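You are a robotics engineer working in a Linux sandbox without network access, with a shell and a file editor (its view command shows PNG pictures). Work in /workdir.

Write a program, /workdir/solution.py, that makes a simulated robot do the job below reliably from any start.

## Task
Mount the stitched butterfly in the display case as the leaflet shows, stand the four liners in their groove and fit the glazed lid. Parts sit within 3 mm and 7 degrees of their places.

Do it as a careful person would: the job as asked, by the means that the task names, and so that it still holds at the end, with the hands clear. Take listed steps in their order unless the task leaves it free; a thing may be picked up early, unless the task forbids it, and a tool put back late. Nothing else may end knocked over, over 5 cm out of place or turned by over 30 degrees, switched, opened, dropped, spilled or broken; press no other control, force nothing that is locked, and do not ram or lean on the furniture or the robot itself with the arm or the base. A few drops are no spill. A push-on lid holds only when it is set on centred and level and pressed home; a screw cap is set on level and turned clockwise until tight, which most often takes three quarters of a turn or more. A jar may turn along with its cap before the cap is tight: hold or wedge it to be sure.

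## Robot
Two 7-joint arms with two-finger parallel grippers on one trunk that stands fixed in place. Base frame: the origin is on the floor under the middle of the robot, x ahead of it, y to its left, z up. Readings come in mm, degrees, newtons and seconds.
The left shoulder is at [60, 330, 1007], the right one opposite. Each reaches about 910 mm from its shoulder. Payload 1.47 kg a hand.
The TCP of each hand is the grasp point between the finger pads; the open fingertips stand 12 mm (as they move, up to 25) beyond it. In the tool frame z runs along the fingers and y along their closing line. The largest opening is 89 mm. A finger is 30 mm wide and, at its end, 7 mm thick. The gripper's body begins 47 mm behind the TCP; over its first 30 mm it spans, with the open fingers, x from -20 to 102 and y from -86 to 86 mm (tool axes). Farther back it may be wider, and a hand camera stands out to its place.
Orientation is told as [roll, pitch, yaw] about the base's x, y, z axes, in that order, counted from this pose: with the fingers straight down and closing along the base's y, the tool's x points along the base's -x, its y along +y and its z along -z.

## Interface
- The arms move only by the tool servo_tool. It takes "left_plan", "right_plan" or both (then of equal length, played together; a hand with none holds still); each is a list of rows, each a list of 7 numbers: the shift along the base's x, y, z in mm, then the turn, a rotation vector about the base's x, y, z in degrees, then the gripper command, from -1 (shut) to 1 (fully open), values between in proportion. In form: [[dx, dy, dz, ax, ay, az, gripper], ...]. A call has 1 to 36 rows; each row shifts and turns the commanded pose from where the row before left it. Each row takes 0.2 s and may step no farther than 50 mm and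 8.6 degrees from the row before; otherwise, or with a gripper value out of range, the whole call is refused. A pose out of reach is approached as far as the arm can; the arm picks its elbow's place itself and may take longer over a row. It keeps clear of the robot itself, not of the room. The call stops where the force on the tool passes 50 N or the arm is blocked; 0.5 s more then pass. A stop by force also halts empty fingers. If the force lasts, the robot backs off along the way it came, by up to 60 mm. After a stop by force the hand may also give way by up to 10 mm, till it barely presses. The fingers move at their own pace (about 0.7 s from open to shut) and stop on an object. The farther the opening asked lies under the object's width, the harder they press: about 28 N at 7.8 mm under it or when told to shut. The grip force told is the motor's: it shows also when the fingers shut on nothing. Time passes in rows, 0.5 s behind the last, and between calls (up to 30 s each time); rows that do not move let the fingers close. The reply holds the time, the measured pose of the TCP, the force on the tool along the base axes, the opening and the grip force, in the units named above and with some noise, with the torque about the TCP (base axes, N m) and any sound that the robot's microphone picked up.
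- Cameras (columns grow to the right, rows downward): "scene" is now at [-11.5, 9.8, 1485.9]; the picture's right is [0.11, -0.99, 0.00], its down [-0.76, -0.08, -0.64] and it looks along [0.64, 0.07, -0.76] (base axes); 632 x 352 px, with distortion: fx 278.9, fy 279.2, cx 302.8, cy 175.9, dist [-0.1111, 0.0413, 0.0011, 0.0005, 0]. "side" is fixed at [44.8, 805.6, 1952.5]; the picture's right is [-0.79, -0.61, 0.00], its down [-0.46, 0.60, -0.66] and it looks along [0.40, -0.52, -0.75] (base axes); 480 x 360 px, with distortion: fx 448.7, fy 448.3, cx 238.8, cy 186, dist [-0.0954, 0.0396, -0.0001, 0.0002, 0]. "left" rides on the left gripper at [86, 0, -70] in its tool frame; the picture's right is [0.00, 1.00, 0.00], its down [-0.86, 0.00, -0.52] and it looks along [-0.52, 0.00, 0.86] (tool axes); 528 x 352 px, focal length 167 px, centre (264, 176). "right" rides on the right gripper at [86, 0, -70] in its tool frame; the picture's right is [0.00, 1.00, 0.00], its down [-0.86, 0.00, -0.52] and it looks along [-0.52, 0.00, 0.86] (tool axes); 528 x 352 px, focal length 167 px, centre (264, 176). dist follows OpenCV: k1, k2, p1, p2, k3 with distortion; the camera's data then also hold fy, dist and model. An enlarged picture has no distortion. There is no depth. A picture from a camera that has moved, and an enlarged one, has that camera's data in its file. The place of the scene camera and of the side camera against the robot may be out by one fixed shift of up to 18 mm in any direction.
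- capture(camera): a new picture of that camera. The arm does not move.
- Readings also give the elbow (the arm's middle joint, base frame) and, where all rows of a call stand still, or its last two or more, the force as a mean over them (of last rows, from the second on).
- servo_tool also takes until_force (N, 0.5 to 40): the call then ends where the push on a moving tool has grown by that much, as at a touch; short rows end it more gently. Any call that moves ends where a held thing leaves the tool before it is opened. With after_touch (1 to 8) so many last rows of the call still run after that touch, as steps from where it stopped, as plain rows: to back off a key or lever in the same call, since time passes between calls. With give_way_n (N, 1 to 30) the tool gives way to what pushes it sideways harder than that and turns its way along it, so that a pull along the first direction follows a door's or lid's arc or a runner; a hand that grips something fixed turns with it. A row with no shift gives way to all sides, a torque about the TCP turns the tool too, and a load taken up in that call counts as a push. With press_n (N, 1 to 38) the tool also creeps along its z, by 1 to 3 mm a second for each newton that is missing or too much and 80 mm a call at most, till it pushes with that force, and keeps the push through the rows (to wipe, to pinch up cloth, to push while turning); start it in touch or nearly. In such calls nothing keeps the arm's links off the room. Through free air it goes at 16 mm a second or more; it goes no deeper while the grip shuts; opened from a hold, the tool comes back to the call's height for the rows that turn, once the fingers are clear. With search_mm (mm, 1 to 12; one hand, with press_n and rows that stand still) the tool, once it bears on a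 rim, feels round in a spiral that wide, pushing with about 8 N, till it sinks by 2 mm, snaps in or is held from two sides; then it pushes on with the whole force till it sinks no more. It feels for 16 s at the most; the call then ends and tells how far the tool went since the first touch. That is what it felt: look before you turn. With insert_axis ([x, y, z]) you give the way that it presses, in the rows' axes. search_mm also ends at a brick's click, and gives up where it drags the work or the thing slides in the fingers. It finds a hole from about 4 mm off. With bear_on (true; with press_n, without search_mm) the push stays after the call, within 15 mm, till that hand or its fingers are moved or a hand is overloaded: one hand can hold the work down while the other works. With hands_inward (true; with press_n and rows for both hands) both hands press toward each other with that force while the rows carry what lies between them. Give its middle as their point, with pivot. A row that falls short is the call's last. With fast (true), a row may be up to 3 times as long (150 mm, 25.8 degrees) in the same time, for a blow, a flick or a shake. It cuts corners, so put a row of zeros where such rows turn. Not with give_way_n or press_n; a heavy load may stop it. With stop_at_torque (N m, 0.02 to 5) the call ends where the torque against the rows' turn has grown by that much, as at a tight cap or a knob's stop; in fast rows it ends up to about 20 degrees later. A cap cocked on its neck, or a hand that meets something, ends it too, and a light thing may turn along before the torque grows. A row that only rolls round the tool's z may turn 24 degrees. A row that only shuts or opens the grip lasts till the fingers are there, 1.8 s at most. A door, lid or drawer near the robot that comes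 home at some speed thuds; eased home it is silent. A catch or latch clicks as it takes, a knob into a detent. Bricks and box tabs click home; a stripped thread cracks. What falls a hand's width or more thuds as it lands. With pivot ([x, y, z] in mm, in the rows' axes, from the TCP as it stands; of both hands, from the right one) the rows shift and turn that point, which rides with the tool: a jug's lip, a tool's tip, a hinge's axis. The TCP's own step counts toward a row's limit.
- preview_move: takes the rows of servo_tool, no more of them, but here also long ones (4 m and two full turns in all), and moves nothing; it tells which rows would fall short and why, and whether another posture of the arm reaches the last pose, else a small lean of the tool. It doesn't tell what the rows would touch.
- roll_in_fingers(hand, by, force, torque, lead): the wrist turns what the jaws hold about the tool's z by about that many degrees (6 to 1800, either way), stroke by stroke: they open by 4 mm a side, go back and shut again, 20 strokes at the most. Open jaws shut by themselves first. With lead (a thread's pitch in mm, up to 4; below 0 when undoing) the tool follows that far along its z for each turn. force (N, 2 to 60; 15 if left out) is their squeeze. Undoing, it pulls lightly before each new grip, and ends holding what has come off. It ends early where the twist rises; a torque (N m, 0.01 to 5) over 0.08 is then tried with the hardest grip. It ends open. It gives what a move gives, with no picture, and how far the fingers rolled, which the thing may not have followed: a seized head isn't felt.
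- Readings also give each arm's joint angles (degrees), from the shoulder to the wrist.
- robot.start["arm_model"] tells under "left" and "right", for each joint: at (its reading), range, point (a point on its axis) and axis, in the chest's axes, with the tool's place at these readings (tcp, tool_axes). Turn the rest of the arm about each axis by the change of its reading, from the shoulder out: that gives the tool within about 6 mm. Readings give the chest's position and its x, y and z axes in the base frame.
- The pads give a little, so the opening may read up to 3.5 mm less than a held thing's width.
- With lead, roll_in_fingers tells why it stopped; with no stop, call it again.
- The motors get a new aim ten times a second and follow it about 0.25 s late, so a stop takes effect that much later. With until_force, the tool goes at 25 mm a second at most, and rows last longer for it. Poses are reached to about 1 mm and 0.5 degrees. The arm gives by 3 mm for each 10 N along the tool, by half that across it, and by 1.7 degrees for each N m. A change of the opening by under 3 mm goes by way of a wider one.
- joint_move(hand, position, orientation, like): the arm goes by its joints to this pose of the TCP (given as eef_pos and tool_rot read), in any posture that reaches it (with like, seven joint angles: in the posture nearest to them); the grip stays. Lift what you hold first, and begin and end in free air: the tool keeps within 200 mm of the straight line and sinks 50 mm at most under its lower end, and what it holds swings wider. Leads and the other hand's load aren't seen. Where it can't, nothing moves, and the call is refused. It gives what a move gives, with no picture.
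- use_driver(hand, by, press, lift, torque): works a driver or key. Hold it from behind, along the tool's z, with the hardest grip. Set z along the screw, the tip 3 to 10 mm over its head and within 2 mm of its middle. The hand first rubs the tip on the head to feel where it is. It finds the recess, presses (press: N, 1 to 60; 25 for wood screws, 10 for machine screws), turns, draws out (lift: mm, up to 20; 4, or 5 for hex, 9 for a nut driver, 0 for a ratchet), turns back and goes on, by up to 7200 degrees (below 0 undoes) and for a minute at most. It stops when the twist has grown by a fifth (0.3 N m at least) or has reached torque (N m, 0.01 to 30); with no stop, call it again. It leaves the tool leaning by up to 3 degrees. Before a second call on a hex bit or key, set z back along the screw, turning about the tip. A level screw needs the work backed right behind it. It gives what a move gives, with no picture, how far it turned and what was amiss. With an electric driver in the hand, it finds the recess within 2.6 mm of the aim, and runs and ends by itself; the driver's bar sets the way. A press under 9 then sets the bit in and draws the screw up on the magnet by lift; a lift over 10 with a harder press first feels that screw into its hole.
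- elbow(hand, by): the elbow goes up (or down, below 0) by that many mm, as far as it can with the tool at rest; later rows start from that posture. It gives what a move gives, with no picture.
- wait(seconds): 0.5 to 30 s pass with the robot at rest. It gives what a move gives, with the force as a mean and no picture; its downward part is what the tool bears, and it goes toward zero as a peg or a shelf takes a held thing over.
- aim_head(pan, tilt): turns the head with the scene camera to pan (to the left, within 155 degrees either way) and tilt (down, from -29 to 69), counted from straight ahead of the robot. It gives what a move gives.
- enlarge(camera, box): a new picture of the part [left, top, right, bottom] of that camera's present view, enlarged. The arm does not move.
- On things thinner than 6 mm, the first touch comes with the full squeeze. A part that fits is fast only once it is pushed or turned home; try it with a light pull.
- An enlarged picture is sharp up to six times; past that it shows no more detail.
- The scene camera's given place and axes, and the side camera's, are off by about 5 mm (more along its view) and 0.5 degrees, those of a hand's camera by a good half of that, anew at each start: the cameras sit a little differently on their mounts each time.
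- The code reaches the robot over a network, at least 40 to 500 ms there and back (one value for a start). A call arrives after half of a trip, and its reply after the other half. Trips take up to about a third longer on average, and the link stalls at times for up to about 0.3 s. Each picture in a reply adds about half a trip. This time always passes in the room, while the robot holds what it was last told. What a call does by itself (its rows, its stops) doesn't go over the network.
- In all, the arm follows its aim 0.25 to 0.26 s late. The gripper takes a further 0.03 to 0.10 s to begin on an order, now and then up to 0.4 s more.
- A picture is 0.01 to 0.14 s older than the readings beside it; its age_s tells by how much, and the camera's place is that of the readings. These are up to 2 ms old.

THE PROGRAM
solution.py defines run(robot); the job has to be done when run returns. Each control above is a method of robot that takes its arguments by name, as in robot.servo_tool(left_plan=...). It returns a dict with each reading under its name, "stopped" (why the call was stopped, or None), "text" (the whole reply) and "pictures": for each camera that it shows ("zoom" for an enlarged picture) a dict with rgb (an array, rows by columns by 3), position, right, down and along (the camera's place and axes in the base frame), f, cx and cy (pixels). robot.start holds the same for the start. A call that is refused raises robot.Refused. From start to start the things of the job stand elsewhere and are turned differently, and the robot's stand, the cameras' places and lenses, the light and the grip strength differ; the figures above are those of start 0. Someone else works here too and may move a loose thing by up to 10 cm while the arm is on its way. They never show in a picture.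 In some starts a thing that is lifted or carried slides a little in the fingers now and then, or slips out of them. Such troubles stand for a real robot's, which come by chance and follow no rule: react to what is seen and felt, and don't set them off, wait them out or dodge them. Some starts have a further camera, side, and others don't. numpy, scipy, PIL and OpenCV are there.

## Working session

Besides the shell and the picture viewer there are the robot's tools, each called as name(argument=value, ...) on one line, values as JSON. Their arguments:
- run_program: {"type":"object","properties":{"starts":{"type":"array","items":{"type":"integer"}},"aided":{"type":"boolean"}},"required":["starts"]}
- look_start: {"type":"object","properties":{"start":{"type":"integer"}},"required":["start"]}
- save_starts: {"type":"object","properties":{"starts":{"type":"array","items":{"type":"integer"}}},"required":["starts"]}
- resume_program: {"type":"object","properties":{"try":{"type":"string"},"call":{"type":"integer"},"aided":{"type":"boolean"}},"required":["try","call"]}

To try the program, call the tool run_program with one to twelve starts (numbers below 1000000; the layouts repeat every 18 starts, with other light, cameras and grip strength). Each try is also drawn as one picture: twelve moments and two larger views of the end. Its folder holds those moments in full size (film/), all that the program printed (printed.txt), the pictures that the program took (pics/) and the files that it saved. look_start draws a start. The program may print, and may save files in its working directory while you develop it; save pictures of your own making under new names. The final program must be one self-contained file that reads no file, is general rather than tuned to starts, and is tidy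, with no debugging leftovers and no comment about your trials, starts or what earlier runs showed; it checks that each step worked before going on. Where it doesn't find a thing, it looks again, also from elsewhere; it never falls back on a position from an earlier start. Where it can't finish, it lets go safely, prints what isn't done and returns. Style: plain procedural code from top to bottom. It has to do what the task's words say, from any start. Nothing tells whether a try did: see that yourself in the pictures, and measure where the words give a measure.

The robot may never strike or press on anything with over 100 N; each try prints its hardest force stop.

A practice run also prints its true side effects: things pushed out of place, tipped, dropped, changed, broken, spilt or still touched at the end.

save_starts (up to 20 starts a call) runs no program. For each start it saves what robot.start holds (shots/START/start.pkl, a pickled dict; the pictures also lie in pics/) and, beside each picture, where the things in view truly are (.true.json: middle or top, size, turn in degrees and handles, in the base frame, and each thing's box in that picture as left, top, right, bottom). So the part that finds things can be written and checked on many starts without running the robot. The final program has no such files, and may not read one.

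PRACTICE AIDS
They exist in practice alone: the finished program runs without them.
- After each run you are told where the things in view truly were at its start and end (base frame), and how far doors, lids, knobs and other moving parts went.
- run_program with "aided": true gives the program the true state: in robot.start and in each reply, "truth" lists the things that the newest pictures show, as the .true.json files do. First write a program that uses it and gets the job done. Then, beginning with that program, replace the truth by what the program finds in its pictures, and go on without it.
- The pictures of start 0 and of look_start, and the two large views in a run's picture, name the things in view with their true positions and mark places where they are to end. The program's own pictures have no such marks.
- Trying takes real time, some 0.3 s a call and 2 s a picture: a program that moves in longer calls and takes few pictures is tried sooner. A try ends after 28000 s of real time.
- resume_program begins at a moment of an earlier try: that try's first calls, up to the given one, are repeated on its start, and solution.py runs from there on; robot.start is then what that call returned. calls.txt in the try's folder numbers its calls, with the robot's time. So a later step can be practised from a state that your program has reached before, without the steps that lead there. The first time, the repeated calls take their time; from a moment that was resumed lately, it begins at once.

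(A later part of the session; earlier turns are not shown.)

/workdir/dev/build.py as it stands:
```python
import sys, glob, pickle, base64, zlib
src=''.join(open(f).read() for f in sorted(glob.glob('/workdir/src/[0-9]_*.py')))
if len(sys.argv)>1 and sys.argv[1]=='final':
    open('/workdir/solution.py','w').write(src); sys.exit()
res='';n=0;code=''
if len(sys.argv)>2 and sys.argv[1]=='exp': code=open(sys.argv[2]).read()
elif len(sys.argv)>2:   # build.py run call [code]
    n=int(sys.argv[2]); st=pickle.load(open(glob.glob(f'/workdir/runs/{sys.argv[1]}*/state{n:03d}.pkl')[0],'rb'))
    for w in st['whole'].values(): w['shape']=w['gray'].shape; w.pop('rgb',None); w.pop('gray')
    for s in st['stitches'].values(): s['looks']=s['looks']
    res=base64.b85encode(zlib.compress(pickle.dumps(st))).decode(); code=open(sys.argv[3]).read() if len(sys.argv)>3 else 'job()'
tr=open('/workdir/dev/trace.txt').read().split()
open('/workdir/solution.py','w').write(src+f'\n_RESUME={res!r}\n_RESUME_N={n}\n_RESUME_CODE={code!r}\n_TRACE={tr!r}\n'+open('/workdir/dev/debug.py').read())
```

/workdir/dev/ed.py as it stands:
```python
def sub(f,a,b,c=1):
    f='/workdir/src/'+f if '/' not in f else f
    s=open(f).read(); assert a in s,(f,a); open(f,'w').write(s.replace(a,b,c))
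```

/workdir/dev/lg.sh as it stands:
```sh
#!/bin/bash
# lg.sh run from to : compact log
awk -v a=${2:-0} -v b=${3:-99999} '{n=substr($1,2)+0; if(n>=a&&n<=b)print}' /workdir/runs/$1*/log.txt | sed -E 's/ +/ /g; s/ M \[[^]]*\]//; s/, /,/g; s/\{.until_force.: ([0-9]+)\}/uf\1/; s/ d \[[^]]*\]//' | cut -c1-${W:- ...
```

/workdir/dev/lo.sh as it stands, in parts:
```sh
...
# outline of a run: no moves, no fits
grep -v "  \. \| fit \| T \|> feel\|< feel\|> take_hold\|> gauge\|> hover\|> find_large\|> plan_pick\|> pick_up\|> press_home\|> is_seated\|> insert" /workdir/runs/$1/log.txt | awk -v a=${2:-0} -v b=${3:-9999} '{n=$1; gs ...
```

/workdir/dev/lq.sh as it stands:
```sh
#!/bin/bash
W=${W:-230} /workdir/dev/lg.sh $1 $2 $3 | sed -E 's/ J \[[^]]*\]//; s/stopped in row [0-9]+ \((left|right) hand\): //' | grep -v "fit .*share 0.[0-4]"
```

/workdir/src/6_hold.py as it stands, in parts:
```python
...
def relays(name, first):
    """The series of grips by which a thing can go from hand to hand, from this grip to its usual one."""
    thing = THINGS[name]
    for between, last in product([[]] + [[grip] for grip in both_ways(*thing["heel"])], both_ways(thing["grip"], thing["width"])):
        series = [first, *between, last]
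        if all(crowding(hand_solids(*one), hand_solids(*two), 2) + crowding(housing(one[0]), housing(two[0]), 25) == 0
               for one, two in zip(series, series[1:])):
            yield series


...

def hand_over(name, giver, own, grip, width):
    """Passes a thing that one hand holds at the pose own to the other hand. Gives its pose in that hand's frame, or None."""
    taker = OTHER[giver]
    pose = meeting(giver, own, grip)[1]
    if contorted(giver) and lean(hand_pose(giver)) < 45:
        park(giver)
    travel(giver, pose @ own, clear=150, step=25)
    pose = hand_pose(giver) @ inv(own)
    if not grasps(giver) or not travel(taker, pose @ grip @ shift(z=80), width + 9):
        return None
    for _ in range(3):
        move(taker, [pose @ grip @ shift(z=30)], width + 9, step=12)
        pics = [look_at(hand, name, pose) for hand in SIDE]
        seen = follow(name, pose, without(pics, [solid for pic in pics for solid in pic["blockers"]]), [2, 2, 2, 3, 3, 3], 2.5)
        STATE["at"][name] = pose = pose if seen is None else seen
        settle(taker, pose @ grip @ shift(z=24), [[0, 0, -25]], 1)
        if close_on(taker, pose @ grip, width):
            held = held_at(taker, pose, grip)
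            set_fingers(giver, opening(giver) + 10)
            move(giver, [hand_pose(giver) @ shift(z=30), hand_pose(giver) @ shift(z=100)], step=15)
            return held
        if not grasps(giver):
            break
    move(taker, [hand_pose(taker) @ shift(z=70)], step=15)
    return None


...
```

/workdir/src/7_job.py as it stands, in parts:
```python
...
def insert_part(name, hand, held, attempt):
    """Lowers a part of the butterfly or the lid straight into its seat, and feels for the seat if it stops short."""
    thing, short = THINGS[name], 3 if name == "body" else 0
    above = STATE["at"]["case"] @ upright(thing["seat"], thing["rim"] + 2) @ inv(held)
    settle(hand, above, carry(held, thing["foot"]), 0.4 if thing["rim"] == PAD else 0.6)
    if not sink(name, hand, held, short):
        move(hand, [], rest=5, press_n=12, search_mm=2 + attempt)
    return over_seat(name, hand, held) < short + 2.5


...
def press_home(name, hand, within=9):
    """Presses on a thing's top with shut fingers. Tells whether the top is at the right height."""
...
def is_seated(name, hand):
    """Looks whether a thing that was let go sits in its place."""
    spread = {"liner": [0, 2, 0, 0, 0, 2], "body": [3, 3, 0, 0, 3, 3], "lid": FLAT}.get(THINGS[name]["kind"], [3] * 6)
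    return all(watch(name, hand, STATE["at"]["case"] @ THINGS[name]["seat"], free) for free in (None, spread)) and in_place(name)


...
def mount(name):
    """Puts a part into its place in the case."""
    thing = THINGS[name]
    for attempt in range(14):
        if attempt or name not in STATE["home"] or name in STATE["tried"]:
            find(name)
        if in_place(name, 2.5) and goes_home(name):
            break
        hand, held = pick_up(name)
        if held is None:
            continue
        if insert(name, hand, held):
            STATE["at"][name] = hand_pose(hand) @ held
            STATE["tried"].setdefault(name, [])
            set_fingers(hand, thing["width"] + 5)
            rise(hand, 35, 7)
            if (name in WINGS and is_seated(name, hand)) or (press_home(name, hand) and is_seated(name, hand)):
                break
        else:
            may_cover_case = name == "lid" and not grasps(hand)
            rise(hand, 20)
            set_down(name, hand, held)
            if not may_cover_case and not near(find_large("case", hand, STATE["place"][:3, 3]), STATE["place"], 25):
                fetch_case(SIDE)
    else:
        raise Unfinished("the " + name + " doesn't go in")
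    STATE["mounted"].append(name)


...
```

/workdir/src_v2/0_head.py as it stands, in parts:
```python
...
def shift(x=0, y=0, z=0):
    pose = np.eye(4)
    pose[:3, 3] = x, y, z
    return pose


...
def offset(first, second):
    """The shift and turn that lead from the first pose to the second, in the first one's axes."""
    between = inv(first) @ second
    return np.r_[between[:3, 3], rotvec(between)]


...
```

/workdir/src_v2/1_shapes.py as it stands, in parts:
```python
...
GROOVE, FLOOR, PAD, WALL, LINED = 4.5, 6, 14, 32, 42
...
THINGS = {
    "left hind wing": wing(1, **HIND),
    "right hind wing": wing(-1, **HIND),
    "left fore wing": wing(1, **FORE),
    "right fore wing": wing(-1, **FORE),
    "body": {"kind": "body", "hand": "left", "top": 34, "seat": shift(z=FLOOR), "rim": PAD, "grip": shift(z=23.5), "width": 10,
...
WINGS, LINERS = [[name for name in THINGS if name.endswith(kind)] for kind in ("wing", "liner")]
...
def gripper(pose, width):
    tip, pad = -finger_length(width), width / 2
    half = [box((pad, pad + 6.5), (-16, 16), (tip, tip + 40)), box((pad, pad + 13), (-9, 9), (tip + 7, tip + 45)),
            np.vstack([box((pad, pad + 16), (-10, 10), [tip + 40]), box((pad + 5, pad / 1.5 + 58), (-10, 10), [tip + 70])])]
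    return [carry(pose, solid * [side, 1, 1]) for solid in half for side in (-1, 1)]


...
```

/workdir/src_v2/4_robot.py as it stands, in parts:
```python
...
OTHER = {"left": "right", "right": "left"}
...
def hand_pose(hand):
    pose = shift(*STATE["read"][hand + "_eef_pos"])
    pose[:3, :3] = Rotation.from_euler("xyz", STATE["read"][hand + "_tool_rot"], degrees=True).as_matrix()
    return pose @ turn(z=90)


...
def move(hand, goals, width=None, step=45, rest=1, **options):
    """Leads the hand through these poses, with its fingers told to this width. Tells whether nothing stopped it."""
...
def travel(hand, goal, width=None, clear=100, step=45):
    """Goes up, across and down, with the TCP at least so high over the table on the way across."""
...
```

View /workdir/pics/b396.png

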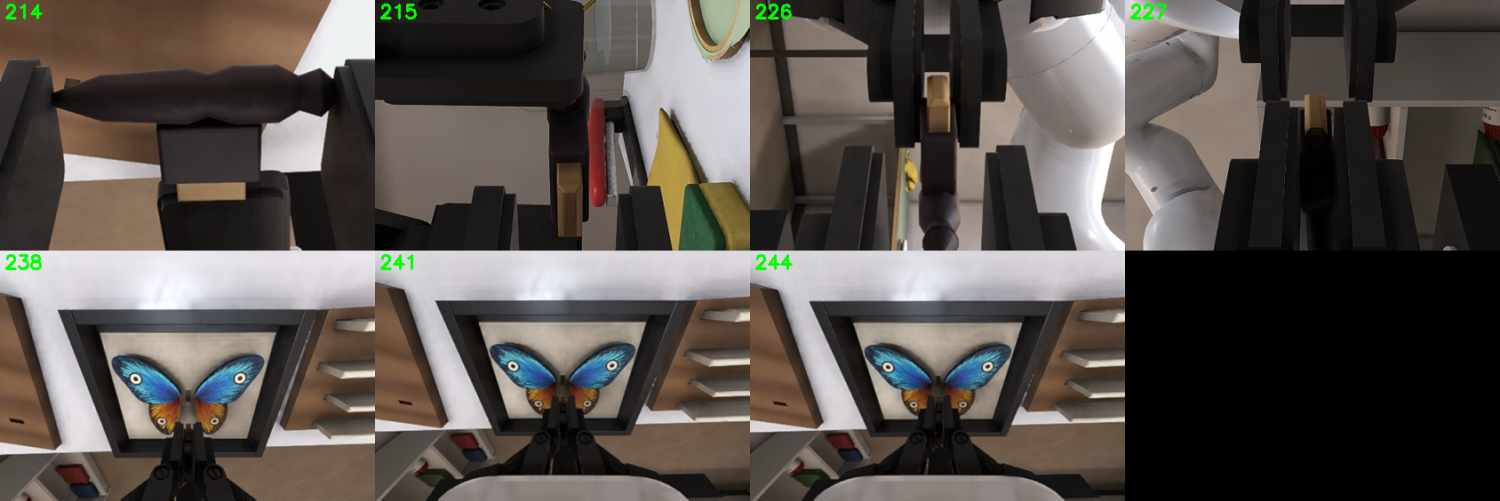

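```bash
cd /workdir/dev; W=600 ./lg.sh 033_start396 200 225 | grep -E "^\[(201|208|210|220|224)\] \." ; cat ../src/4_robot.py; grep -l "out of reach" ../runs/0{21,26,3}*/log.txt | wc -l; for f in ../runs/0{21,26,32,33}*/log.txt; do echo $f $(grep -c "out of reach" $f); done
```

```text
[201] . l 11 [136. 303. -2.1] g64 (753.2,272.0,819.6|-110.0,0.1) F [0.4,-0.2,0.2] w 64.2 0.0 J [-1,57,12,55,-11,68,-10]
[208] . l 4 [ 0. 0. 50.] g46 (752.9,272.1,827.8|-110.1,0.3) F [-0.9,0.2,-0.2] w 54.4 20.8 J [-1,56,11,56,-10,68,-10]
[210] . l 23 [-140.4 -257.1 103.7] g46 (726.6,225.0,897.8|-91.2,8.4) F [-1.1,-0.1,0.0] w 54.4 20.2 J [5,66,9,24,-5,97,8] left hand out of reach,approached as far as the arm can: row 7 (row 7: the arm is stretched; short by 8.0 mm and 3.0 degrees)
[220] . l 9 [14.2 3.2 98.9] g64 (725.8,225.0,901.1|-91.2,8.2) F [0.0,-0.5,0.2] w 63.9 0.1 J [6,66,9,23,-5,98,8] left hand out of reach,approached as far as the arm can: row 1 (row 1: the arm is stretched; short by 7.0 mm and 0.0 degrees)
[224] . l 13 [-110.6 -120.8 19.1] g19 (614.6,104.7,921.0|-90.0,90.1) F [-0.5,0.1,-0.3] w 18.2 0.0 J [-42,55,52,102,57,62,-43]

# ---------------------------------------------------------------- moving and looking

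SIDE = {"left": 1, "right": -1}
OTHER = {"left": "right", "right": "left"}


class Unfinished(Exception):
    """The job can't be taken further."""


def order(control, **arguments):
    reply = getattr(STATE["robot"], control)(**arguments)
    STATE["read"].update(reply)
    return reply


def hand_pose(hand):
    pose = shift(*STATE["read"][hand + "_eef_pos"])
    pose[:3, :3] = Rotation.from_euler("xyz", STATE["read"][hand + "_tool_rot"], degrees=True).as_matrix()
    return pose @ turn(z=90)


def opening(hand):
    return STATE["read"][hand + "_width"]


def twist(hand, pose):
    """How far the wrist is turned from where its camera stands ahead of it."""
    return wrapped(heading(pose) + 90 + 35 * SIDE[hand]) - 35 * SIDE[hand]


def shoulder(hand):
    return np.array([60, 330 * SIDE[hand], 1007])


def spare_reach(hand, pose):
    flange = carry(pose, [0, 0, 247]) - shoulder(hand)
    along = flange @ pose[:3, 2]
    return 649 - np.hypot(norm(flange - along * pose[:3, 2]) - 76, along)


def strain(hand, pose):
    """A measure of how awkward a pose is for the arm."""
    turned, spare = abs(twist(hand, pose) + 35 * SIDE[hand]), spare_reach(hand, pose)
    return max(0, 25 - spare) + 10 * max(0, -spare) + max(0, turned - 135) + 0.02 * turned


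def rows_between(hand, start, goal, step):
    first, last = [np.r_[pose[:3, 3], rotvec(turn(z=-heading(pose)) @ pose), twist(hand, pose) - 90] for pose in (start, goal)]
    if abs(last[6] - first[6]) > 345:
        last[6] = first[6] + wrapped(last[6] - first[6])
    change = last - first
    count = int(np.ceil(max(norm(change[:3]) / step, (norm(change[3:6]) + abs(change[6])) / min(8, step / 2.5), 1)))
    way = [turn(z=between[6]) @ turn(*between[3:6]) for between in np.linspace(first, last, count + 1)]
    return [[*change[:3] / count, *rotvec(after @ inv(before))] for before, after in zip(way, way[1:])]


def move(hand, goals, width=None, step=45, rest=1, **options):
    """Leads the hand through these poses, with its fingers told to this width. Tells whether nothing stopped it."""
    if width is not None:
        STATE["width"][hand] = width
    way = [hand_pose(hand), *goals]
    rows = [row for start, goal in zip(way, goals) for row in rows_between(hand, start, goal, step)] + [[0] * 6] * rest
    rows = [[*map(float, row), float(np.clip(STATE["width"][hand] / 44.5 - 1, -1, 1))] for row in rows]
    return not any(order("servo_tool", **{hand + "_plan": rows[first:first + 36]}, **options)["stopped"]
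                   for first in range(0, len(rows), 36))


def set_fingers(hand, width):
    move(hand, [], width, rest=3)


def rise(hand, by, step=15, **options):
    return move(hand, [shift(z=by) @ hand_pose(hand)], step=step, rest=0, **options)


def travel(hand, goal, width=None, clear=100, step=45):
    """Goes up, across and down, with the TCP at least so high over the table on the way across."""
    start, low = hand_pose(hand), STATE["table"] + clear
    way = [shift(z=low - pose[2, 3]) @ pose for pose in (start, goal) if pose[2, 3] < low - 2]
    move(hand, way * int(norm(goal[:2, 3] - start[:2, 3]) > 8 or norm(offset(start, goal)[3:]) > 8) + [goal], width, step)
    joints = STATE["read"][hand + "_joint angles"]
    if abs(joints[2]) > 30 and joints[1] > 20 and lean(goal) < 30:
        order("elbow", hand=hand, by=150)
    return norm(offset(hand_pose(hand), goal)) < 8


def settle(hand, goal, points, within):
    """Corrects the hand's pose until these points, given in its frame, are over their places."""
    for _ in range(6):
        error = carry(goal, points) - carry(hand_pose(hand), points)
        if norm(error * [1, 1, 0.4], axis=1).max() < within:
            break
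        move(hand, [goal], step=8, rest=2)


def contorted(hand):
    joints = STATE["read"][hand + "_joint angles"]
    return abs(joints[2]) > 90 or abs(joints[4]) > 90 or joints[5] < -5


def park(hand):
    """Takes the arm to its side, in its natural posture."""
    place = shift(360, 440 * SIDE[hand], STATE["table"] + 280) @ turn(z=-90)
    if hand_pose(hand)[2, 3] < STATE["table"] + 140:
        rise(hand, STATE["table"] + 170 - hand_pose(hand)[2, 3], 30)
    for _ in range(2):
        if norm(offset(hand_pose(hand), place)) > 10 or contorted(hand):
            try:
                order("joint_move", hand=hand, position=place[:3, 3].tolist(), orientation=[0, 0, 180], like=[0, -10, 0, 120, 0, 50, 0])
            except STATE["robot"].Refused:
                travel(hand, place)


def make_ready(hand):
    park(OTHER[hand])
    if contorted(hand):
        park(hand)


def arm(hand):
    """Solids around the hand's body and the forearm."""
    pose, ball = hand_pose(hand), np.vstack([ring(60, 8), ring(60, 8)[:, [2, 0, 1]], ring(60, 8)[:, [1, 2, 0]]])
    wrist = carry(pose, [0, 0, 247])
    return housing(pose) + [np.vstack([wrist + 1.5 * ball, STATE["read"][hand + "_elbow"] + 1.5 * ball])]


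def look(camera, points):
    """An enlarged picture of these points."""
    whole = STATE["whole"][camera]
    given = hand_pose(camera) @ STATE["wrist"][camera] if camera in SIDE else whole["given"]
    size = np.array(whole["gray"].shape[::-1])
    pixels = np.clip(project({**whole, "pose": nudged(given, STATE["mount"][camera])}, points), 0, size)
    extent = size * np.clip((np.ptp(pixels, axis=0) / size).max(), 0.17, 0.95)
    corner = np.clip((pixels.min(0) + pixels.max(0) - extent) / 2, 0, size - extent)
    frame = [int(value) for value in (*corner, *(corner + extent))]
    pic = read_picture(order("enlarge", camera=camera, box=frame)["pictures"]["zoom"], camera)
    if camera in SIDE:
        pic["hand"] = pic["given"] @ inv(STATE["wrist"][camera])
        pic["blockers"] = gripper(pic["hand"], opening(camera))
    else:
        pic["blockers"] = [solid for hand in SIDE for solid in gripper(hand_pose(hand), opening(hand)) + arm(hand)]
    return pic


def look_at(camera, name, pose):
    points = corners(name, pose)
    return look(camera, 1.25 * points - 0.25 * points.mean(0))


def look_down(hand, target, radius, height, ahead=0, tilt=18, swing=0):
    """A picture of a spot from the hand's camera, placed so high over it and so far beyond it."""
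    pose = turn(z=swing - 90) @ turn(x=tilt)
    pose[:3, 3] = target + carry(turn(z=swing - 90), [0, ahead, height]) - (pose @ STATE["wrist"][hand])[:3, 3]
    while spare_reach(hand, pose) < 15:
        pose[:2, 3] += 0.01 * (shoulder(hand) - pose[:3, 3])[:2]
    make_ready(hand)
    travel(hand, pose, 89)
    return look(hand, target + ring(radius))
4
../runs/021_start108/log.txt 0
../runs/021_start120/log.txt 0
../runs/021_start122/log.txt 0
../runs/021_start124/log.txt 0
../runs/026_start302/log.txt 0
../runs/026_start303/log.txt 0
../runs/026_start304/log.txt 0
../runs/026_start305/log.txt 0
../runs/026_start306/log.txt 2
../runs/026_start307/log.txt 0
../runs/026_start309/log.txt 0
../runs/026_start311/log.txt 0
../runs/032_start2/log.txt 0
../runs/032_start4/log.txt 0
../runs/032_start7/log.txt 0
../runs/032_start9/log.txt 0
../runs/033_start396/log.txt 3
../runs/033_start397/log.txt 0
../runs/033_start398/log.txt 0
../runs/033_start399/log.txt 0
../runs/033_start400/log.txt 0
../runs/033_start401/log.txt 0
../runs/033_start402/log.txt 0
../runs/033_start403/log.txt 0
```

```bash
cd /workdir/dev; W=600 ./lg.sh 033_start396 230 236 | grep -E "reach" ; W=600 ./lg.sh 026_start306 0 2000 | grep -B3 -A2 -E "out of reach" | cut -c1-330; grep -h "out of reach" ../runs/0[0-3]*/log.txt | sed -E 's/.*\(row [0-9]+: ([^;]*);.*/\1/' | sort | uniq -c | sort -rn | head
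```

```text
[233] . r 9 [ 0.3 -100. 0. ] g18 (615.5,-84.6,920.1|-90.0,90.1) F [-0.3,-0.5,0.0] w 18.4 0.0 J [-174,-77,166,50,-77,-95,143] right hand out of reach,approached as far as the arm can: row 5 (row 5: joint 1,6 at its end (1 is at the shoulder); short by 5.0 mm and 0.0 degrees)
[213] . l 4 [ 0. 0. 50.] g46 (751.5,273.0,827.4|-110.2,0.1) F [-0.8,0.5,-0.4] w 54.8 27.7 J [-1,56,11,56,-10,68,-11]
[214] . l 1 [0. 0. 0.] g46 (751.6,273.0,827.6|-110.2,0.0) F [-0.1,-0.1,0.1] w 54.8 27.2 J [-1,56,11,56,-10,68,-11]
[214] > hand_over body left (18.5,-3.4,18.3|84.9,87.5) (0.0,-0.0,-8.7|0.0,180.0) 8
[215] . l 23 [-143.2 -258.7 103.7] g46 (719.6,219.1,897.4|-88.5,9.7) F [-0.4,-0.2,-1.1] w 54.8 27.9 J [6,68,9,21,-5,100,11] left hand out of reach,approached as far as the arm can: row 8 (row 8: the arm is stretched; short by 15.0 mm and 6.0 degrees)
[216] . l 1 [0. 0. 0.] g46 (719.4,219.2,897.6|-88.5,9.7) F [0.3,-0.3,-1.1] w 54.8 27.4 J [6,67,9,21,-5,99,11]
[217] . r 22 [ 252. 643.5 -127.2] g17 (609.5,195.6,892.7|-171.9,81.9) F [0.4,-0.3,-0.3] w 17.8 0.1 J [72,95,-78,23,173,-42,4] right hand out of reach,approached as far as the arm can: row 21 (row 21: the arm is stretched; short by 7.0 mm and 1.0 degrees)
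[218] . joint_move [-22.4,-31.5,1.8,137.1,1.0,74.3,-21.2] (359.3,-439.7,1020.3|-89.9,0.1) t 354.1
[218] > set_down body left (4.8,-17.2,-19.3|-84.9,87.5)
     65 the arm is stretched
     24 joint 1 at its end (1 is at the shoulder)
      9 joint 6 at its end (1 is at the shoulder)
      8 joint 3, 5 at its end (1 is at the shoulder)
      6 joint 7 at its end (1 is at the shoulder)
      3 joint 4 at its end (1 is at the shoulder)
      2 joint 1, 5 at its end (1 is at the shoulder)
      1 joint 1, 6 at its end (1 is at the shoulder)
```

```bash
cd /workdir/dev; for f in ../runs/0[1-3]*/log.txt; do grep -A12 -E "> press_home .*wing" $f | grep -E "> press_home|< feel" | tr '\n' ' ' | sed -E 's/\[[0-9]+\]//g; s/> press_home/\n/g' | grep wing | sed "s|^|$(basename $(dirname $f))|"; done | head -40; echo; grep -h -B1 "> mount" ../runs/033*/log.txt | grep -A1 "is_seated" | grep -v "^--" | paste - - | cut -c1-120 | grep -E "hind|fore|body" | head -40; W=200 ./lq.sh 033_start396 326 334 | cut -c1-200
```

```text
010_start5 left hind wing left (-0.9,5.2,35.8|-8.5,0.0)   
010_start5 right hind wing left (0.9,5.2,35.8|8.5,0.0)   
010_start5 left fore wing left (0.2,-2.7,44.7|48.0,0.0)   
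010_start5 right fore wing left (-0.2,-2.7,44.7|-48.0,0.0) 
010_start8 right hind wing left (0.9,5.2,35.8|8.5,0.0)   
010_start8 left hind wing left (-0.9,5.2,35.8|-8.5,0.0)   
010_start8 left fore wing left (0.2,-2.7,44.7|48.0,0.0) 
012_start8 right hind wing left (0.9,5.2,35.8|8.5,0.0)   
012_start8 left hind wing left (-0.9,5.2,35.8|-8.5,0.0)   
012_start8 left fore wing left (0.2,-2.7,44.7|48.0,0.0)   
012_start8 right fore wing left (-0.2,-2.7,44.7|-48.0,0.0) 
013_start1 right hind wing left   
013_start1 left hind wing left   
013_start1 left fore wing left   
013_start1 right fore wing left 
025_start205 left hind wing left    < feel 15.20    
025_start205 right fore wing left   
025_start205 left hind wing left    < feel 21.80    
025_start205 right fore wing left    < feel 13.30    
026_start311 left hind wing left 30    < feel 0.00    
026_start311 right hind wing left 30    < feel 0.00    
026_start311 left fore wing left 30    < feel 0.50    
026_start311 right fore wing left 30    < feel 0.60  
027_start10 left fore wing left 30    < feel 15.10  
027_start13 left fore wing left 30    < feel 12.10    
027_start13 left hind wing left 30    < feel 0.10    
027_start13 right hind wing left 30    < feel 0.00    
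027_start13 left fore wing left 30    < feel 0.50    
027_start13 right fore wing left 30    < feel 0.60  
027_start2 left fore wing left 30    < feel -17.90    
027_start2 left hind wing left 30    < feel 0.10    
027_start2 left fore wing left 30    < feel 0.80  
027_start4 right fore wing left 30    < feel 10.80  
033_start400 left hind wing left 30    < feel 0.10    
033_start400 right hind wing left 30    < feel 0.20    
033_start400 left fore wing left 30    < feel 0.50    
033_start400 right fore wing left 30    < feel 0.40  
033_start401 left hind wing left 30    < feel 0.10    
033_start401 left fore wing left 30    < feel 0.70  
033_start402 left hind wing left 30    < feel 0.10    

[128]  < is_seated True [-0.07  0.09  0.22  0.11 -0.18  0.37]	[128] > mount right hind wing
[151]  < is_seated True [ 0.16  0.44  0.8   0.01 -0.13 -0.3 ]	[151] > mount left fore wing
[176]  < is_seated True [-0.04 -0.28  0.51  0.21 -0.07  0.3 ]	[176] > mount right fore wing
[200]  < is_seated True [ 0.22  0.22  1.26 -0.06 -0.28  0.04]	[200] > mount body
[127]  < is_seated True [-0.26  0.48  1.05 -0.16  0.01  0.87]	[127] > mount right hind wing
[156]  < is_seated True [ 0.05  0.63  1.17 -0.28  0.13 -0.65]	[156] > mount left fore wing
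[184]  < is_seated True [-0.63 -0.04  1.36 -0.19  0.02 -0.03]	[184] > mount right fore wing
[213]  < is_seated True [ 0.02 -0.13  0.98 -0.03  0.04  0.17]	[213] > mount body
[122]  < is_seated True [ 0.15  0.01  0.36 -0.14 -0.23 -0.25]	[122] > mount right hind wing
[146]  < is_seated True [-0.17  0.15  0.32 -0.1   0.02 -0.44]	[146] > mount left fore wing
[169]  < is_seated True [-0.05 -0.24  0.91  0.14 -0.16 -0.02]	[169] > mount right fore wing
[195]  < is_seated True [ 0.18  0.1   1.13 -0.06  0.03  0.23]	[195] > mount body
[129]  < is_seated True [ 0.07  0.4   0.71  0.22  0.08 -0.17]	[129] > mount right hind wing
[157]  < is_seated True [ 0.58  0.49  0.78  0.15  0.3  -0.79]	[157] > mount left fore wing
[184]  < is_seated True [-0.02 -0.46  0.36  0.07  0.31  0.34]	[184] > mount right fore wing
[211]  < is_seated True [0.27 0.23 0.99 0.34 0.04 0.03]	[211] > mount body
[125]  < is_seated True [0.24 0.71 1.53 0.03 0.01 0.52]	[125] > mount right hind wing
[151]  < is_seated True [ 0.15 -0.15  0.41  0.03 -0.3  -0.12]	[151] > mount left fore wing
[177]  < is_seated True [-0.8   0.35  1.92 -0.13  0.1  -1.09]	[177] > mount right fore wing
[200]  < is_seated True [ 0.07  0.11  0.77 -0.02  0.02 -0.31]	[200] > mount body
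[122]  < is_seated True [0.09 0.85 1.05 0.13 0.28 0.03]	[122] > mount right hind wing
[146]  < is_seated True [0.42 0.32 0.4  0.01 0.12 0.51]	[146] > mount left fore wing
[174]  < is_seated True [-0.09 -0.13  0.65 -0.06  0.19 -0.14]	[174] > mount right fore wing
[201]  < is_seated True [ 0.32  0.13  1.13  0.24 -0.07  0.05]	[201] > mount body
[129]  < is_seated True [ 0.06 -0.02  0.33  0.3  -0.21  0.16]	[129] > mount right hind wing
[158]  < is_seated True [ 0.13 -0.25  0.35  0.26  0.09  0.05]	[158] > mount left fore wing
[188]  < is_seated True [ 0.18 -0.09  0.11  0.36  0.3  -0.25]	[188] > mount right fore wing
[213]  < is_seated True [ 0.1   0.03  0.7   0.25 -0.21  0.32]	[213] > mount body
[126]  < is_seated True [-0.03  0.09  0.53 -0.02 -0.06 -0.17]	[126] > mount right hind wing
[239]  < is_seated True [-0.15 -0.15 -0.01  0.14  0.01 -0.09]	[239] > mount left fore wing
[264]  < is_seated True [-0.04 -0.03  1.37  0.04  0.07  0.09]	[264] > mount right fore wing
[292]  < is_seated True [ 0.03 -0.26  0.72 -0.11 -0.04  0.34]	[292] > mount body
[326] < identify_body [body,(773.1,265.9,745.3|-117.2,89.2)] 
[326] > pick_up body
[326] > plan_pick body
[326] < plan_pick [left,[[(-25.4,0.0,4.6|90.0,75.0),19.80],[(0.0,0.0,48.3|0.0,0.0),10]]] 
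[326] > take_hold body left (-25.4,0.0,4.6|90.0,75.0) 19.80 False
[327] . l 13 [ 12.2 7. -22.8] g29 (766.9,249.7,824.8|-27.2,14.6) F [0.4,0.7,-0.6] w 28.5 0.0
[328] . l 6 [ 1.8 6.9 -29.8] g29 (767.5,256.4,794.1|-27.1,14.2) F [-0.2,0.2,-0.4] w 28.5 0.1
[329] . l 8 [ 3.8 5.7 -23.4] g29 uf5 (771.7,261.8,773.5|-26.6,14.2) F [-1.2,0.0,2.3] w 28.5 0.0
[330] . l 3 [-0.4 0.3 -2.8] g29 uf4 (772.7,261.5,773.5|-27.1,14.4) F [0.4,0.0,4.6] w 28.5 0.1
[331] . l 3 [0. 0. 0.] g11 (772.4,261.3,773.6|-27.2,14.3) F [0.8,0.7,4.8] w 10.8 0.0
[332] . l 3 [0. 0. 0.] g30 (772.2,261.4,773.7|-27.1,14.3) F [-0.1,-0.2,0.0] w 29.5 0.1
[333] . l 4 [-3.2 -6.7 29.1] g30 (767.3,255.5,797.9|-27.3,14.2) F [0.7,0.3,-0.1] w 29.5 0.2
[333] < take_hold False 
[333] < pick_up [None,None] 
[333] > find_part [body]
[334] . l 11 [-78.4 14.4 169.8] g89 (688.9,269.6,968.4|-89.9,18.0) F [0.3,0.1,-0.1] w 88.8 0.1
```

```bash
cd /workdir/dev; for s in 400 401 402; do echo == $s; awk '/> look_over/{p=1} /> mount/{p=0} p' ../runs/033_start$s/log.txt | grep -E "look_over|is_seated|press_home|disturbed" | sed -E 's/ +/ /g' | tr '\n' ' ' | sed -E 's/\[[0-9]+\] > is_seated/\n/g; s/\[[0-9]+\] < is_seated//g' | cut -c1-200; echo; done; cat ../src/3_wings.py | sed -n '95,169p'
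```

```text
== 400
[232] > look_over 
 left hind wing left  False [-0.12 -0.06 2.24 -6.3 0.07 0.2 ] 
 right hind wing left  False [-0.24 -0.27 0.73 -6.09 0.21 0.23] 
 left fore wing left  False [-0.36 0.1 3.19 1.3 7.17 -0.15] 
 right fore wing left  False [ 0.39 0.26 1.58 0.78 -7.04 0.01] 
 body left  True [-0.28 -0.33 -0. -0. -0.05 0.38] 
 left hind wing left  False [ 0.02 -0.1 2.38 -6.89 0.22 0.29] 
 right hind wing left  False [-0.34 -0.48 0.67 -6.57 0.55 0.18] 
 left fore wing left  False [ 0.18 0.24 3.2 1.27 6.43 -0.13] 
 right fore wing left  False [ 0.24 0.14 1.5 0.7 -6.57 0.02] [267] > press_home left hind wing left 30 [270] < press_home True  [270] > press_home right hind wing left 30 [273] < press_home True  [273
 left hind wing left  True [ 0.26 0.65 1.92 0.71 -1.05 0.17] 
 right hind wing left  True [-0.23 0.35 0.27 0.25 0.35 0.33] 
 left fore wing left  True [ 0.5 -0.3 2.04 0.09 -0.36 0.58] 
 right fore wing left  True [ 0.12 0.29 0.47 -0.28 -0.07 0.03] 
 body left  True [-0.39 0.12 -0. 0. 0.22 -0.38] [423] > look_over 
 left hind wing left  True [ 0.16 0.75 1.67 0.67 -0.88 0.2 ] 
 right hind wing left  True [-0.32 0.17 0.26 -0.19 0.46 0.1 ] 
 left fore wing left  True [ 0.32 -0.44 2.13 -0.36 -0.15 0.6 ] 
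 right fore wing left  True [ 0.11 0.28 0.4 -0.29 -0.2 -0.06] 
 body left  True [-0.16 0.27 -0. -0. -0.22 -0.43] 

== 401
[235] > look_over 
 left hind wing left  False [ 0.2 -0.25 1.94 -6.61 0.07 0. ] 
 right hind wing left  True [-0.12 0.35 0.43 0.37 0.66 0.21] 
 left fore wing left  False [-0.49 0.43 1.9 0.48 7.72 0.45] 
 right fore wing left  True [ 0.03 -0.04 0.69 -0.17 0.08 -0.29] 
 body left  True [-0.23 -0.4 0. 0. 0.3 -0.2 ] 
 left hind wing left  False [ 0.27 -0.41 1.81 -7.26 0.59 0.1 ] 
 left fore wing left  False [-0.63 0.12 2.17 0.03 8.23 0.54] [264] > press_home left hind wing left 30 [267] < press_home True  [267] > press_home left fore wing left 30 [270] < press_home True  
 left hind wing left  True [-0.18 -0.02 1.43 0.04 0.04 0.08] 
 right hind wing left  True [ 0. 0.08 0.74 -0.17 0.64 0.19] 
 left fore wing left  True [ 0.01 -0.11 0.79 0.2 0.07 0.12] 
 right fore wing left  True [-0.03 -0.14 0.97 -0.13 0.08 -0.29] 
 body left  True [-0.13 -0.08 -0. -0. -0.08 -0.02] [416] > look_over 
 left hind wing left  True [-0.05 -0.1 1.16 0.05 -0.19 0.1 ] 
 right hind wing left  True [ 0.02 0.1 0.59 -0.3 0.52 0.05] 
 left fore wing left  True [ 0.08 0.05 0.56 0.37 -0.18 0.25] 
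 right fore wing left  True [-0.09 0.11 0.64 0.05 0.03 -0.28] 
 body left  True [-0.26 -0.03 -0. -0. 0.03 -0.01] 

== 402
[244] > look_over 
 left hind wing left  False [-0.15 -0.26 0.46 -5.84 0.46 0.17] 
 right hind wing left  False [ 0.15 -0.27 0.89 -5.46 0.28 0.22] 
 left fore wing left  False [-0.6 0.52 1.4 1.81 6.76 -0.56] 
 right fore wing left  False [ 0.31 0.25 2.16 0.95 -6.85 -0.33] 
 body left  True [-1.82 -0.53 0.03 -0. 3.32 -0.56] 
 left hind wing left  False [-0.12 -0.29 1.11 -6.03 -0.18 0.15] 
 right hind wing left  False [-0.44 -0.09 1.52 -5.23 1.48 0.2 ] 
 left fore wing left  False [-0.81 0.12 1.9 1.14 6.72 -0.45] 
 right fore wing left  False [ 0.12 0.29 2.5 0.96 -6.83 -0.31] [279] > press_home left hind wing left 30 [282] < press_home True  [282] > press_home right hind wing left 30 [285] < press_home True  [2
 left hind wing left  True [ 0.1 0.51 0.1 1.1 -0.19 0.13] 
 right hind wing left  True [-0.01 0.4 0.61 0.67 0.69 0.23] 
 left fore wing left  True [-0.05 -0.01 0.18 0.33 -0.28 0.03] 
 right fore wing left  True [-0.29 -0.14 0.94 0.09 0.04 -0.3 ] 
 body left  True [-0.19 0.02 0. -0. -0.26 -0.1 ] [440] > look_over 
 left hind wing left  True [ 0.2 0.26 0.25 0.64 -0.24 0.05] 
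 right hind wing left  True [-0.07 0.21 0.88 0.56 0.88 0.14] 
 left fore wing left  True [ 0.05 -0. 0.22 0.34 -0.41 0.04] 
 right fore wing left  True [-0.17 -0.2 1.08 0.09 -0.01 -0.36] 
 body left  True [-0.21 0. -0. 0. -0.12 -0.1 ] 

                matches.append((known["places"][ones], seen["pixels"][twos], side, pic))
        if not matches:
            return None
        places, pixels, side, pic = max(matches, key=lambda match: len(match[0]))
        _, spins, shifts, _ = cv2.solvePnPGeneric(places, (pixels - pic["centre"]) / pic["f"], np.eye(3), None, flags=cv2.SOLVEPNP_IPPE)
        faces = [face] + [pic["pose"] @ shift(*place.ravel()) @ turn(*np.degrees(spin.ravel())) @ inv(side)
                          for spin, place in zip(spins, shifts) if np.isfinite([spin, place]).all()]
        for noise in (5, 0.2):
            faces = [nudged(face, solve(lambda change: match_misfit(matches, nudged(face, change)), [30] * 6, noise)) for face in faces]
        face = min(faces, key=lambda face: np.abs(match_misfit(matches, face)).mean())
    return face @ shift(z=-thing["top"])


def match_wing(name, spot, pic):
    """The pose of a learnt wing that lies at any slant near a spot, or None."""
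    facing = shift(*spot - pic["pose"][:3, 3]) @ pic["pose"] @ turn(x=180)
    for slant, count in ((0, 1), (45, 4), (180, 1), (135, 4), (65, 7)):
        for angle in np.arange(count) * 180 / count:
            pose = follow_wing(name, facing @ turn(z=angle) @ turn(x=slant) @ shift(z=-THINGS[name]["top"]), [pic])
            if pose is not None:
                return pose
    return None


# ---------------------------------------------------------------- liners that lie loose

def straight_edges(first, second):
    """The ends of the long straight edges just over the table that two pictures may have in common."""
    sights = []
    for pic in (first, second):
        lines = cv2.createLineSegmentDetector(quant=1).detect(np.uint8(pic["gray"]))[0]
        ends = np.zeros((0, 2, 2)) if lines is None else lines.reshape(-1, 2, 2)
        ends = (ends[norm(ends[:, 0] - ends[:, 1], axis=1) > 55] - pic["centre"]) / pic["f"]
        sights.append(np.dstack([ends, np.ones((len(ends), 2))]) @ pic["pose"][:3, :3].T)
    start, base = first["pose"][:3, 3], second["pose"][:3, 3] - first["pose"][:3, 3]
    for one, two in product(*sights):
        here = start + one * (base @ np.cross(*two) / (one @ np.cross(*two)))[:, None]
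        there = start + base - two * (base @ np.cross(*one) / (two @ np.cross(*one)))[:, None]
        ends = np.vstack([here, there])
        ends = ends[np.argsort(ends @ (here[1] - here[0]))]
        overlap = norm(here[1] - here[0]) + norm(there[1] - there[0]) - norm(ends[3] - ends[0])
        if np.abs(ends[:, 2] - STATE["table"] - 38).max() < 42 and overlap > 20:
            yield ends[[0, 3]]


def likeness(name, poses, pic):
    """How much a picture looks like a liner at each of these poses: edges along its outline, and cream within."""
    half = THINGS[name]["length"] / 2
    lines = np.array([np.linspace([-0.9 * half, y, z], [0.9 * half, y, z], 9)
                      for y, z in ((-3, 1), (3, 1), (-3, 36), (3, 36), (0, 9), (0, 18), (0, 28))]
                     + [np.linspace([x, y, 4], [x, y, 33], 9) for x in (-half, half) for y in (-3, 3)])
    pixels = project(pic, np.einsum("nij,lkj->nlki", poses[:, :3, :3], lines) + poses[:, None, None, :3, 3])
    along = pixels[:, :, -1:] - pixels[:, :, :1]
    across = along[..., ::-1] * [1, -1] / norm(along, axis=-1, keepdims=True)
    steps = np.minimum(contrast(pic, pixels, 2 * across, 0) / 14, 1).mean(2)
    sides = np.take_along_axis(steps, np.argsort((pixels[:, :4, 4] * across[:, :1, 0]).sum(2))[:, [0, 3]], 1)
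    cream = map_coordinates(pic["cream"], pixels[:, 4:7].T[::-1], order=1).mean((0, 1))
    return cream * (sides.sum(1) + (steps[:, 7:9].max(1) + steps[:, 9:].max(1)) / 2) / 3


def liner_guesses(name, pics):
    """Poses of a liner that has one of the straight edges in these pictures, with their likeness, the best first."""
    pics = [{**pic, "cream": tint(cv2.GaussianBlur(pic["rgb"], (0, 0), 1), pic, "cream")} for pic in shaded(pics, [0, 0, 1])]
    rolls = np.array([turn(x=roll) @ shift(0, y, -36) for roll in range(0, 360, 10) for y in (-3, 3)])
    guesses = []
    for first, last in [edge for pair in combinations(pics, 2) for edge in straight_edges(*pair)]:
        x, y, z = last - first
        spare = (THINGS[name]["length"] - norm(last - first)) / 2
        edge = shift(*(first + last) / 2) @ turn(z=np.degrees(np.arctan2(y, x))) @ turn(y=-np.degrees(np.arctan2(z, np.hypot(x, y))))
        poses = np.concatenate([edge @ shift(slide) @ rolls for slide in (-spare, 0, spare)])
        poses = poses[(poses @ [0, 0, 18.5, 1])[:, 2] > STATE["table"]]
        if spare > -3 and len(poses):
            shares = np.mean([likeness(name, poses, pic) for pic in pics], 0)
            guesses.append((poses[shares.argmax()], shares.max()))
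    return sorted(guesses, key=lambda guess: -guess[1])
```

```bash
cd /workdir/dev; rm -rf ../src_v3; cp -r ../src ../src_v3; python3 - <<'E'
from ed import sub
sub('6_hold.py','''    travel(giver, pose @ own, clear=150, step=25)
''','''    travel(giver, shift(*(pose @ own - hand_pose(giver))[:3, 3]) @ hand_pose(giver), clear=150, step=25)
    travel(giver, pose @ own, step=25)
''')
sub('6_hold.py','''            move(giver, [hand_pose(giver) @ shift(z=30), hand_pose(giver) @ shift(z=100)], step=15)
            return held
''','''            part_hands(giver)
            return held
''')
sub('6_hold.py','''def hand_over(''','''def part_hands(giver):
    """Draws the opened hand back from the other one, which makes up for what that arm can't do."""
    start, taker = hand_pose(giver), OTHER[giver]
    move(giver, [start @ shift(z=30), start @ shift(z=100)], step=15)
    missing = 45 - offset(start, hand_pose(giver))[2]
    if missing > 0:
        move(taker, [shift(*-missing * start[:3, 2]) @ hand_pose(taker)], step=15)


def hand_over(''')
sub('7_job.py','''    thing, short = THINGS[name], 3 if name == "body" else 0
''','''    thing = THINGS[name]
    fingers_land_first = name == "body" or np.vstack(gripper(thing["seat"] @ inv(held), thing["width"]))[:, 2].min() < PAD
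    short = 3 if fingers_land_first else 0
''')
sub('7_job.py','''            if (name in WINGS and is_seated(name, hand)) or (press_home(name, hand) and is_seated(name, hand)):
''','''            if press_home(name, hand) and is_seated(name, hand):
''')
E
cat > chk.py <<'E'
import re,sys,glob,numpy as np
for d in sorted(glob.glob(f'/workdir/runs/{sys.argv[1]}*')):
    print(d, [f.split('/')[-1] for f in glob.glob(d+'/*') if not f.endswith('.pkl')])
    break
E
python3 chk.py 033; python3 build.py
```

```text
/workdir/runs/033_start396 ['ov589_288_case.jpg', 'ov501_206_block.jpg', 'ov432_157_case.jpg', 'ov434_163_case.jpg', 'ov429_148_case.jpg', 'ov263_079_case.jpg', 'ov298_096_case.jpg', 'ov151_031_case.jpg', 'ov545_233_case.jpg', 'ov397_111_case.jpg', 'ov441_178_block.jpg', 'ov415_123_case.jpg', 'ov279_084_case.jpg', 'ov591_296_case.jpg', 'ov163_032_case.jpg', 'ov432_161_case.jpg', 'ov238_072_case.jpg', 'log.txt', 'ov579_263_case.jpg', 'ov187_055_case.jpg', 'film', 'ov586_281_case.jpg', 'ov473_197_nearliner.jpg', 'ov413_119_case.jpg', 'ov589_291_case.jpg', 'ov435_168_case.jpg', 'ov176_049_case.jpg', 'ov176_048_case.jpg', 'ov517_211_leftliner.jpg', 'ov638_331_case.jpg', 'ov021_006_case.jpg', 'ov601_317_lid.jpg', 'ov263_077_case.jpg', 'ov423_128_case.jpg', 'ov298_098_case.jpg', 'ov561_246_case.jpg', 'ov187_052_case.jpg', 'ov053_014_case.jpg', 'ov431_156_case.jpg', 'ov469_191_case.jpg', 'ov021_003_case.jpg', 'ov544_229_leftliner.jpg', 'ov391_108_case.jpg', 'ov167_038_case.jpg', 'ov426_138_case.jpg', 'ov614_324_case.jpg', 'ov428_144_case.jpg', 'ov295_093_case.jpg', 'ov174_045_case.jpg', 'ov167_039_case.jpg', 'ov426_137_case.jpg', 'ov126_024_case.jpg', 'ov527_215_case.jpg', 'ov573_253_case.jpg', 'ov434_165_case.jpg', 'ov187_056_case.jpg', 'ov426_139_case.jpg', 'ov115_016_case.jpg',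 'ov583_270_case.jpg', 'calls.txt', 'ov391_105_case.jpg', 'ov471_196_block.jpg', 'ov301_102_case.jpg', 'ov547_238_block.jpg', 'ov579_262_case.jpg', 'ov263_078_case.jpg', 'ov279_085_case.jpg', 'ov452_185_case.jpg', 'ov579_265_case.jpg', 'ov468_190_farliner.jpg', 'ov425_135_case.jpg', 'ov263_081_case.jpg', 'ov557_241_case.jpg', 'ov547_237_block.jpg', 'solution.py', 'ov298_097_case.jpg', 'ov198_064_case.jpg', 'ov174_043_case.jpg', 'ov187_054_case.jpg', 'ov592_301_case.jpg', 'ov301_100_case.jpg', 'ov586_280_case.jpg', 'ov435_171_case.jpg', 'ov263_080_case.jpg', 'ov437_175_case.jpg', 'ov191_060_case.jpg', 'ov497_200_case.jpg', 'ov595_310_case.jpg', 'ov394_110_case.jpg', 'ov517_213_leftliner.jpg', 'ov637_327_lid.jpg', 'ov413_120_case.jpg', 'ov429_147_case.jpg', 'ov174_046_case.jpg', 'ov415_122_case.jpg', 'ov561_248_case.jpg', 'ov434_166_case.jpg', 'ov437_176_case.jpg', 'ov149_030_case.jpg', 'ov200_067_case.jpg', 'ov191_058_case.jpg', 'ov545_232_case.jpg', 'ov432_158_case.jpg', 'ov517_210_leftliner.jpg', 'ov435_169_case.jpg', 'ov423_129_case.jpg', 'ov527_214_case.jpg', 'ov200_071_case.jpg', 'ov279_087_case.jpg', 'ov425_132_case.jpg', 'ov298_094_case.jpg', 'ov635_325_case.jpg', 'ov431_155_case.jpg', 'ov397_113_case.jpg', 'ov452_184_case.jpg', 'ov025_009_lid.jpg', 'ov545_234_case.jpg', 'ov163_036_case.jpg', 'ov200_069_case.jpg', 'ov588_285_case.jpg', 'ov198_066_case.jpg', 'ov119_019_case.jpg', 'ov397_114_case.jpg', 'ov557_242_case.jpg', 'ov426_141_case.jpg', 'ov597_313_case.jpg', 'ov481_198_case.jpg', 'ov583_269_case.jpg', 'ov532_223_case.jpg', 'ov549_240_rightliner.jpg', 'ov428_142_case.jpg', 'ov391_107_case.jpg', 'ov397_115_case.jpg', 'ov662_333_block.jpg', 'ov592_300_case.jpg', 'ov434_162_case.jpg', 'ov435_167_case.jpg', 'ov591_293_case.jpg', 'ov603_318_lid.jpg', 'ov594_302_case.jpg',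 'ov586_279_case.jpg', 'ov543_224_case.jpg', 'ov397_112_case.jpg', 'ov579_266_case.jpg', 'ov415_125_case.jpg', 'ov035_011_block.jpg', 'ov585_272_case.jpg', 'ov428_145_case.jpg', 'ov471_192_block.jpg', 'ov176_051_case.jpg', 'ov597_316_case.jpg', 'ov391_106_case.jpg', 'ov591_295_case.jpg', 'ov588_283_case.jpg', 'ov585_275_case.jpg', 'ov425_133_case.jpg', 'ov527_216_case.jpg', 'ov432_159_case.jpg', 'ov579_264_case.jpg', 'ov191_059_case.jpg', 'ov543_228_case.jpg', 'ov441_177_block.jpg', 'ov413_118_case.jpg', 'ov431_153_case.jpg', 'ov597_312_case.jpg', 'ov320_104_case.jpg', 'ov594_306_case.jpg', 'ov503_208_leftliner.jpg', 'ov613_320_lid.jpg', 'ov517_212_leftliner.jpg', 'ov595_309_case.jpg', 'ov592_297_case.jpg', 'ov588_286_case.jpg', 'ov428_146_case.jpg', 'ov276_082_case.jpg', 'ov191_057_case.jpg', 'ov591_292_case.jpg', 'ov655_332_block.jpg', 'ov591_294_case.jpg', 'ov486_199_case.jpg', 'ov613_322_lid.jpg', 'ov301_099_case.jpg', 'ov167_041_case.jpg', 'ov532_219_case.jpg', 'ov198_063_case.jpg', 'ov637_328_lid.jpg', 'ov575_261_case.jpg', 'ov023_008_block.jpg', 'ov456_188_case.jpg', 'ov033_010_lid.jpg', 'ov413_116_case.jpg', 'ov413_117_case.jpg', 'ov128_027_case.jpg', 'ov589_287_case.jpg', 'ov021_005_case.jpg', 'ov613_319_lid.jpg', 'ov279_086_case.jpg', 'ov434_164_case.jpg', 'ov163_035_case.jpg', 'ov200_070_case.jpg', 'ov301_103_case.jpg', 'ov429_149_case.jpg', 'ov045_013_case.jpg', 'ov532_222_case.jpg', 'ov282_091_case.jpg', 'ov415_124_case.jpg', 'ov282_090_case.jpg', 'ov119_021_case.jpg', 'ov191_061_case.jpg', 'ov573_254_case.jpg', 'ov441_179_block.jpg', 'ov198_062_case.jpg', 'ov575_260_case.jpg', 'ov575_258_case.jpg', 'ov187_053_case.jpg', 'ov431_154_case.jpg', 'ov573_252_case.jpg', 'ov557_243_case.jpg', 'ov198_065_case.jpg', 'ov595_308_case.jpg', 'ov435_170_case.jpg', 'ov423_127_case.jpg',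 'ov592_299_case.jpg', 'ov592_298_case.jpg', 'ov021_004_case.jpg', 'ov532_221_case.jpg', 'ov070_015_board.jpg', 'ov595_307_case.jpg', 'ov585_273_case.jpg', 'ov163_033_case.jpg', 'ov423_131_case.jpg', 'printed.txt', 'ov573_251_case.jpg', 'ov588_282_case.jpg', 'ov415_121_case.jpg', 'ov126_026_case.jpg', 'ov501_207_block.jpg', 'ov452_187_case.jpg', 'ov279_083_case.jpg', 'ov471_194_block.jpg', 'ov501_203_block.jpg', 'ov527_217_case.jpg', 'ov119_017_case.jpg', 'ov543_226_case.jpg', 'ov467_189_case.jpg', 'ov021_002_case.jpg', 'ov452_186_case.jpg', 'ov547_235_block.jpg', 'ov126_025_case.jpg', 'ov583_267_case.jpg', 'ov441_181_block.jpg', 'ov260_076_case.jpg', 'ov575_257_case.jpg', 'ov557_244_case.jpg', 'ov597_315_case.jpg', 'ov257_075_case.jpg', 'ov432_160_case.jpg', 'ov174_042_case.jpg', 'ov561_249_case.jpg', 'ov597_314_case.jpg', 'ov594_304_case.jpg', 'ov594_305_case.jpg', 'ov139_028_case.jpg', 'ov443_182_farliner.jpg', 'ov561_250_case.jpg', 'ov594_303_case.jpg', 'ov585_276_case.jpg', 'ov282_088_case.jpg', 'ov437_174_case.jpg', 'ov437_172_case.jpg', 'ov301_101_case.jpg', 'ov429_151_case.jpg', 'ov501_205_block.jpg', 'ov547_236_block.jpg', 'ov583_268_case.jpg', 'ov419_126_case.jpg', 'pics', 'ov543_227_case.jpg', 'ov574_256_rightliner.jpg', 'ov613_321_lid.jpg', 'ov543_225_case.jpg', 'ov589_290_case.jpg', 'ov589_289_case.jpg', 'ov425_136_case.jpg', 'ov613_323_lid.jpg', 'ov167_037_case.jpg', 'ov007_001_lid.jpg', 'ov583_271_case.jpg', 'ov126_023_case.jpg', 'ov545_230_case.jpg', 'ov176_050_case.jpg', 'ov561_247_case.jpg', 'ov282_092_case.jpg', 'ov167_040_case.jpg', 'ov126_022_case.jpg', 'ov425_134_case.jpg', 'ov471_193_block.jpg', 'ov431_152_case.jpg', 'ov119_020_case.jpg', 'ov176_047_case.jpg', 'ov545_231_case.jpg', 'ov637_326_lid.jpg', 'ov588_284_case.jpg', 'ov426_140_case.jpg', 'ov391_109_case.jpg',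 'ov532_220_case.jpg', 'ov298_095_case.jpg', 'ov163_034_case.jpg', 'ov501_204_block.jpg', 'ov499_202_case.jpg', 'ov585_274_case.jpg', 'ov200_068_case.jpg', 'ov527_218_case.jpg', 'ov595_311_case.jpg', 'ov547_239_block.jpg', 'ov573_255_case.jpg', 'ov586_277_case.jpg', 'ov244_074_case.jpg', 'ov428_143_case.jpg', 'ov021_007_case.jpg', 'ov498_201_nearliner.jpg', 'ov637_330_lid.jpg', 'ov119_018_case.jpg', 'ov241_073_case.jpg', 'ov557_245_case.jpg', 'ov586_278_case.jpg', 'film.png', 'ov423_130_case.jpg', 'ov441_180_block.jpg', 'ov429_150_case.jpg', 'ov174_044_case.jpg', 'ov437_173_case.jpg', 'ov517_209_leftliner.jpg', 'ov452_183_case.jpg', 'ov282_089_case.jpg', 'ov575_259_case.jpg', 'ov143_029_case.jpg', 'ov637_329_lid.jpg', 'ov471_195_block.jpg', 'ov043_012_block.jpg']
```

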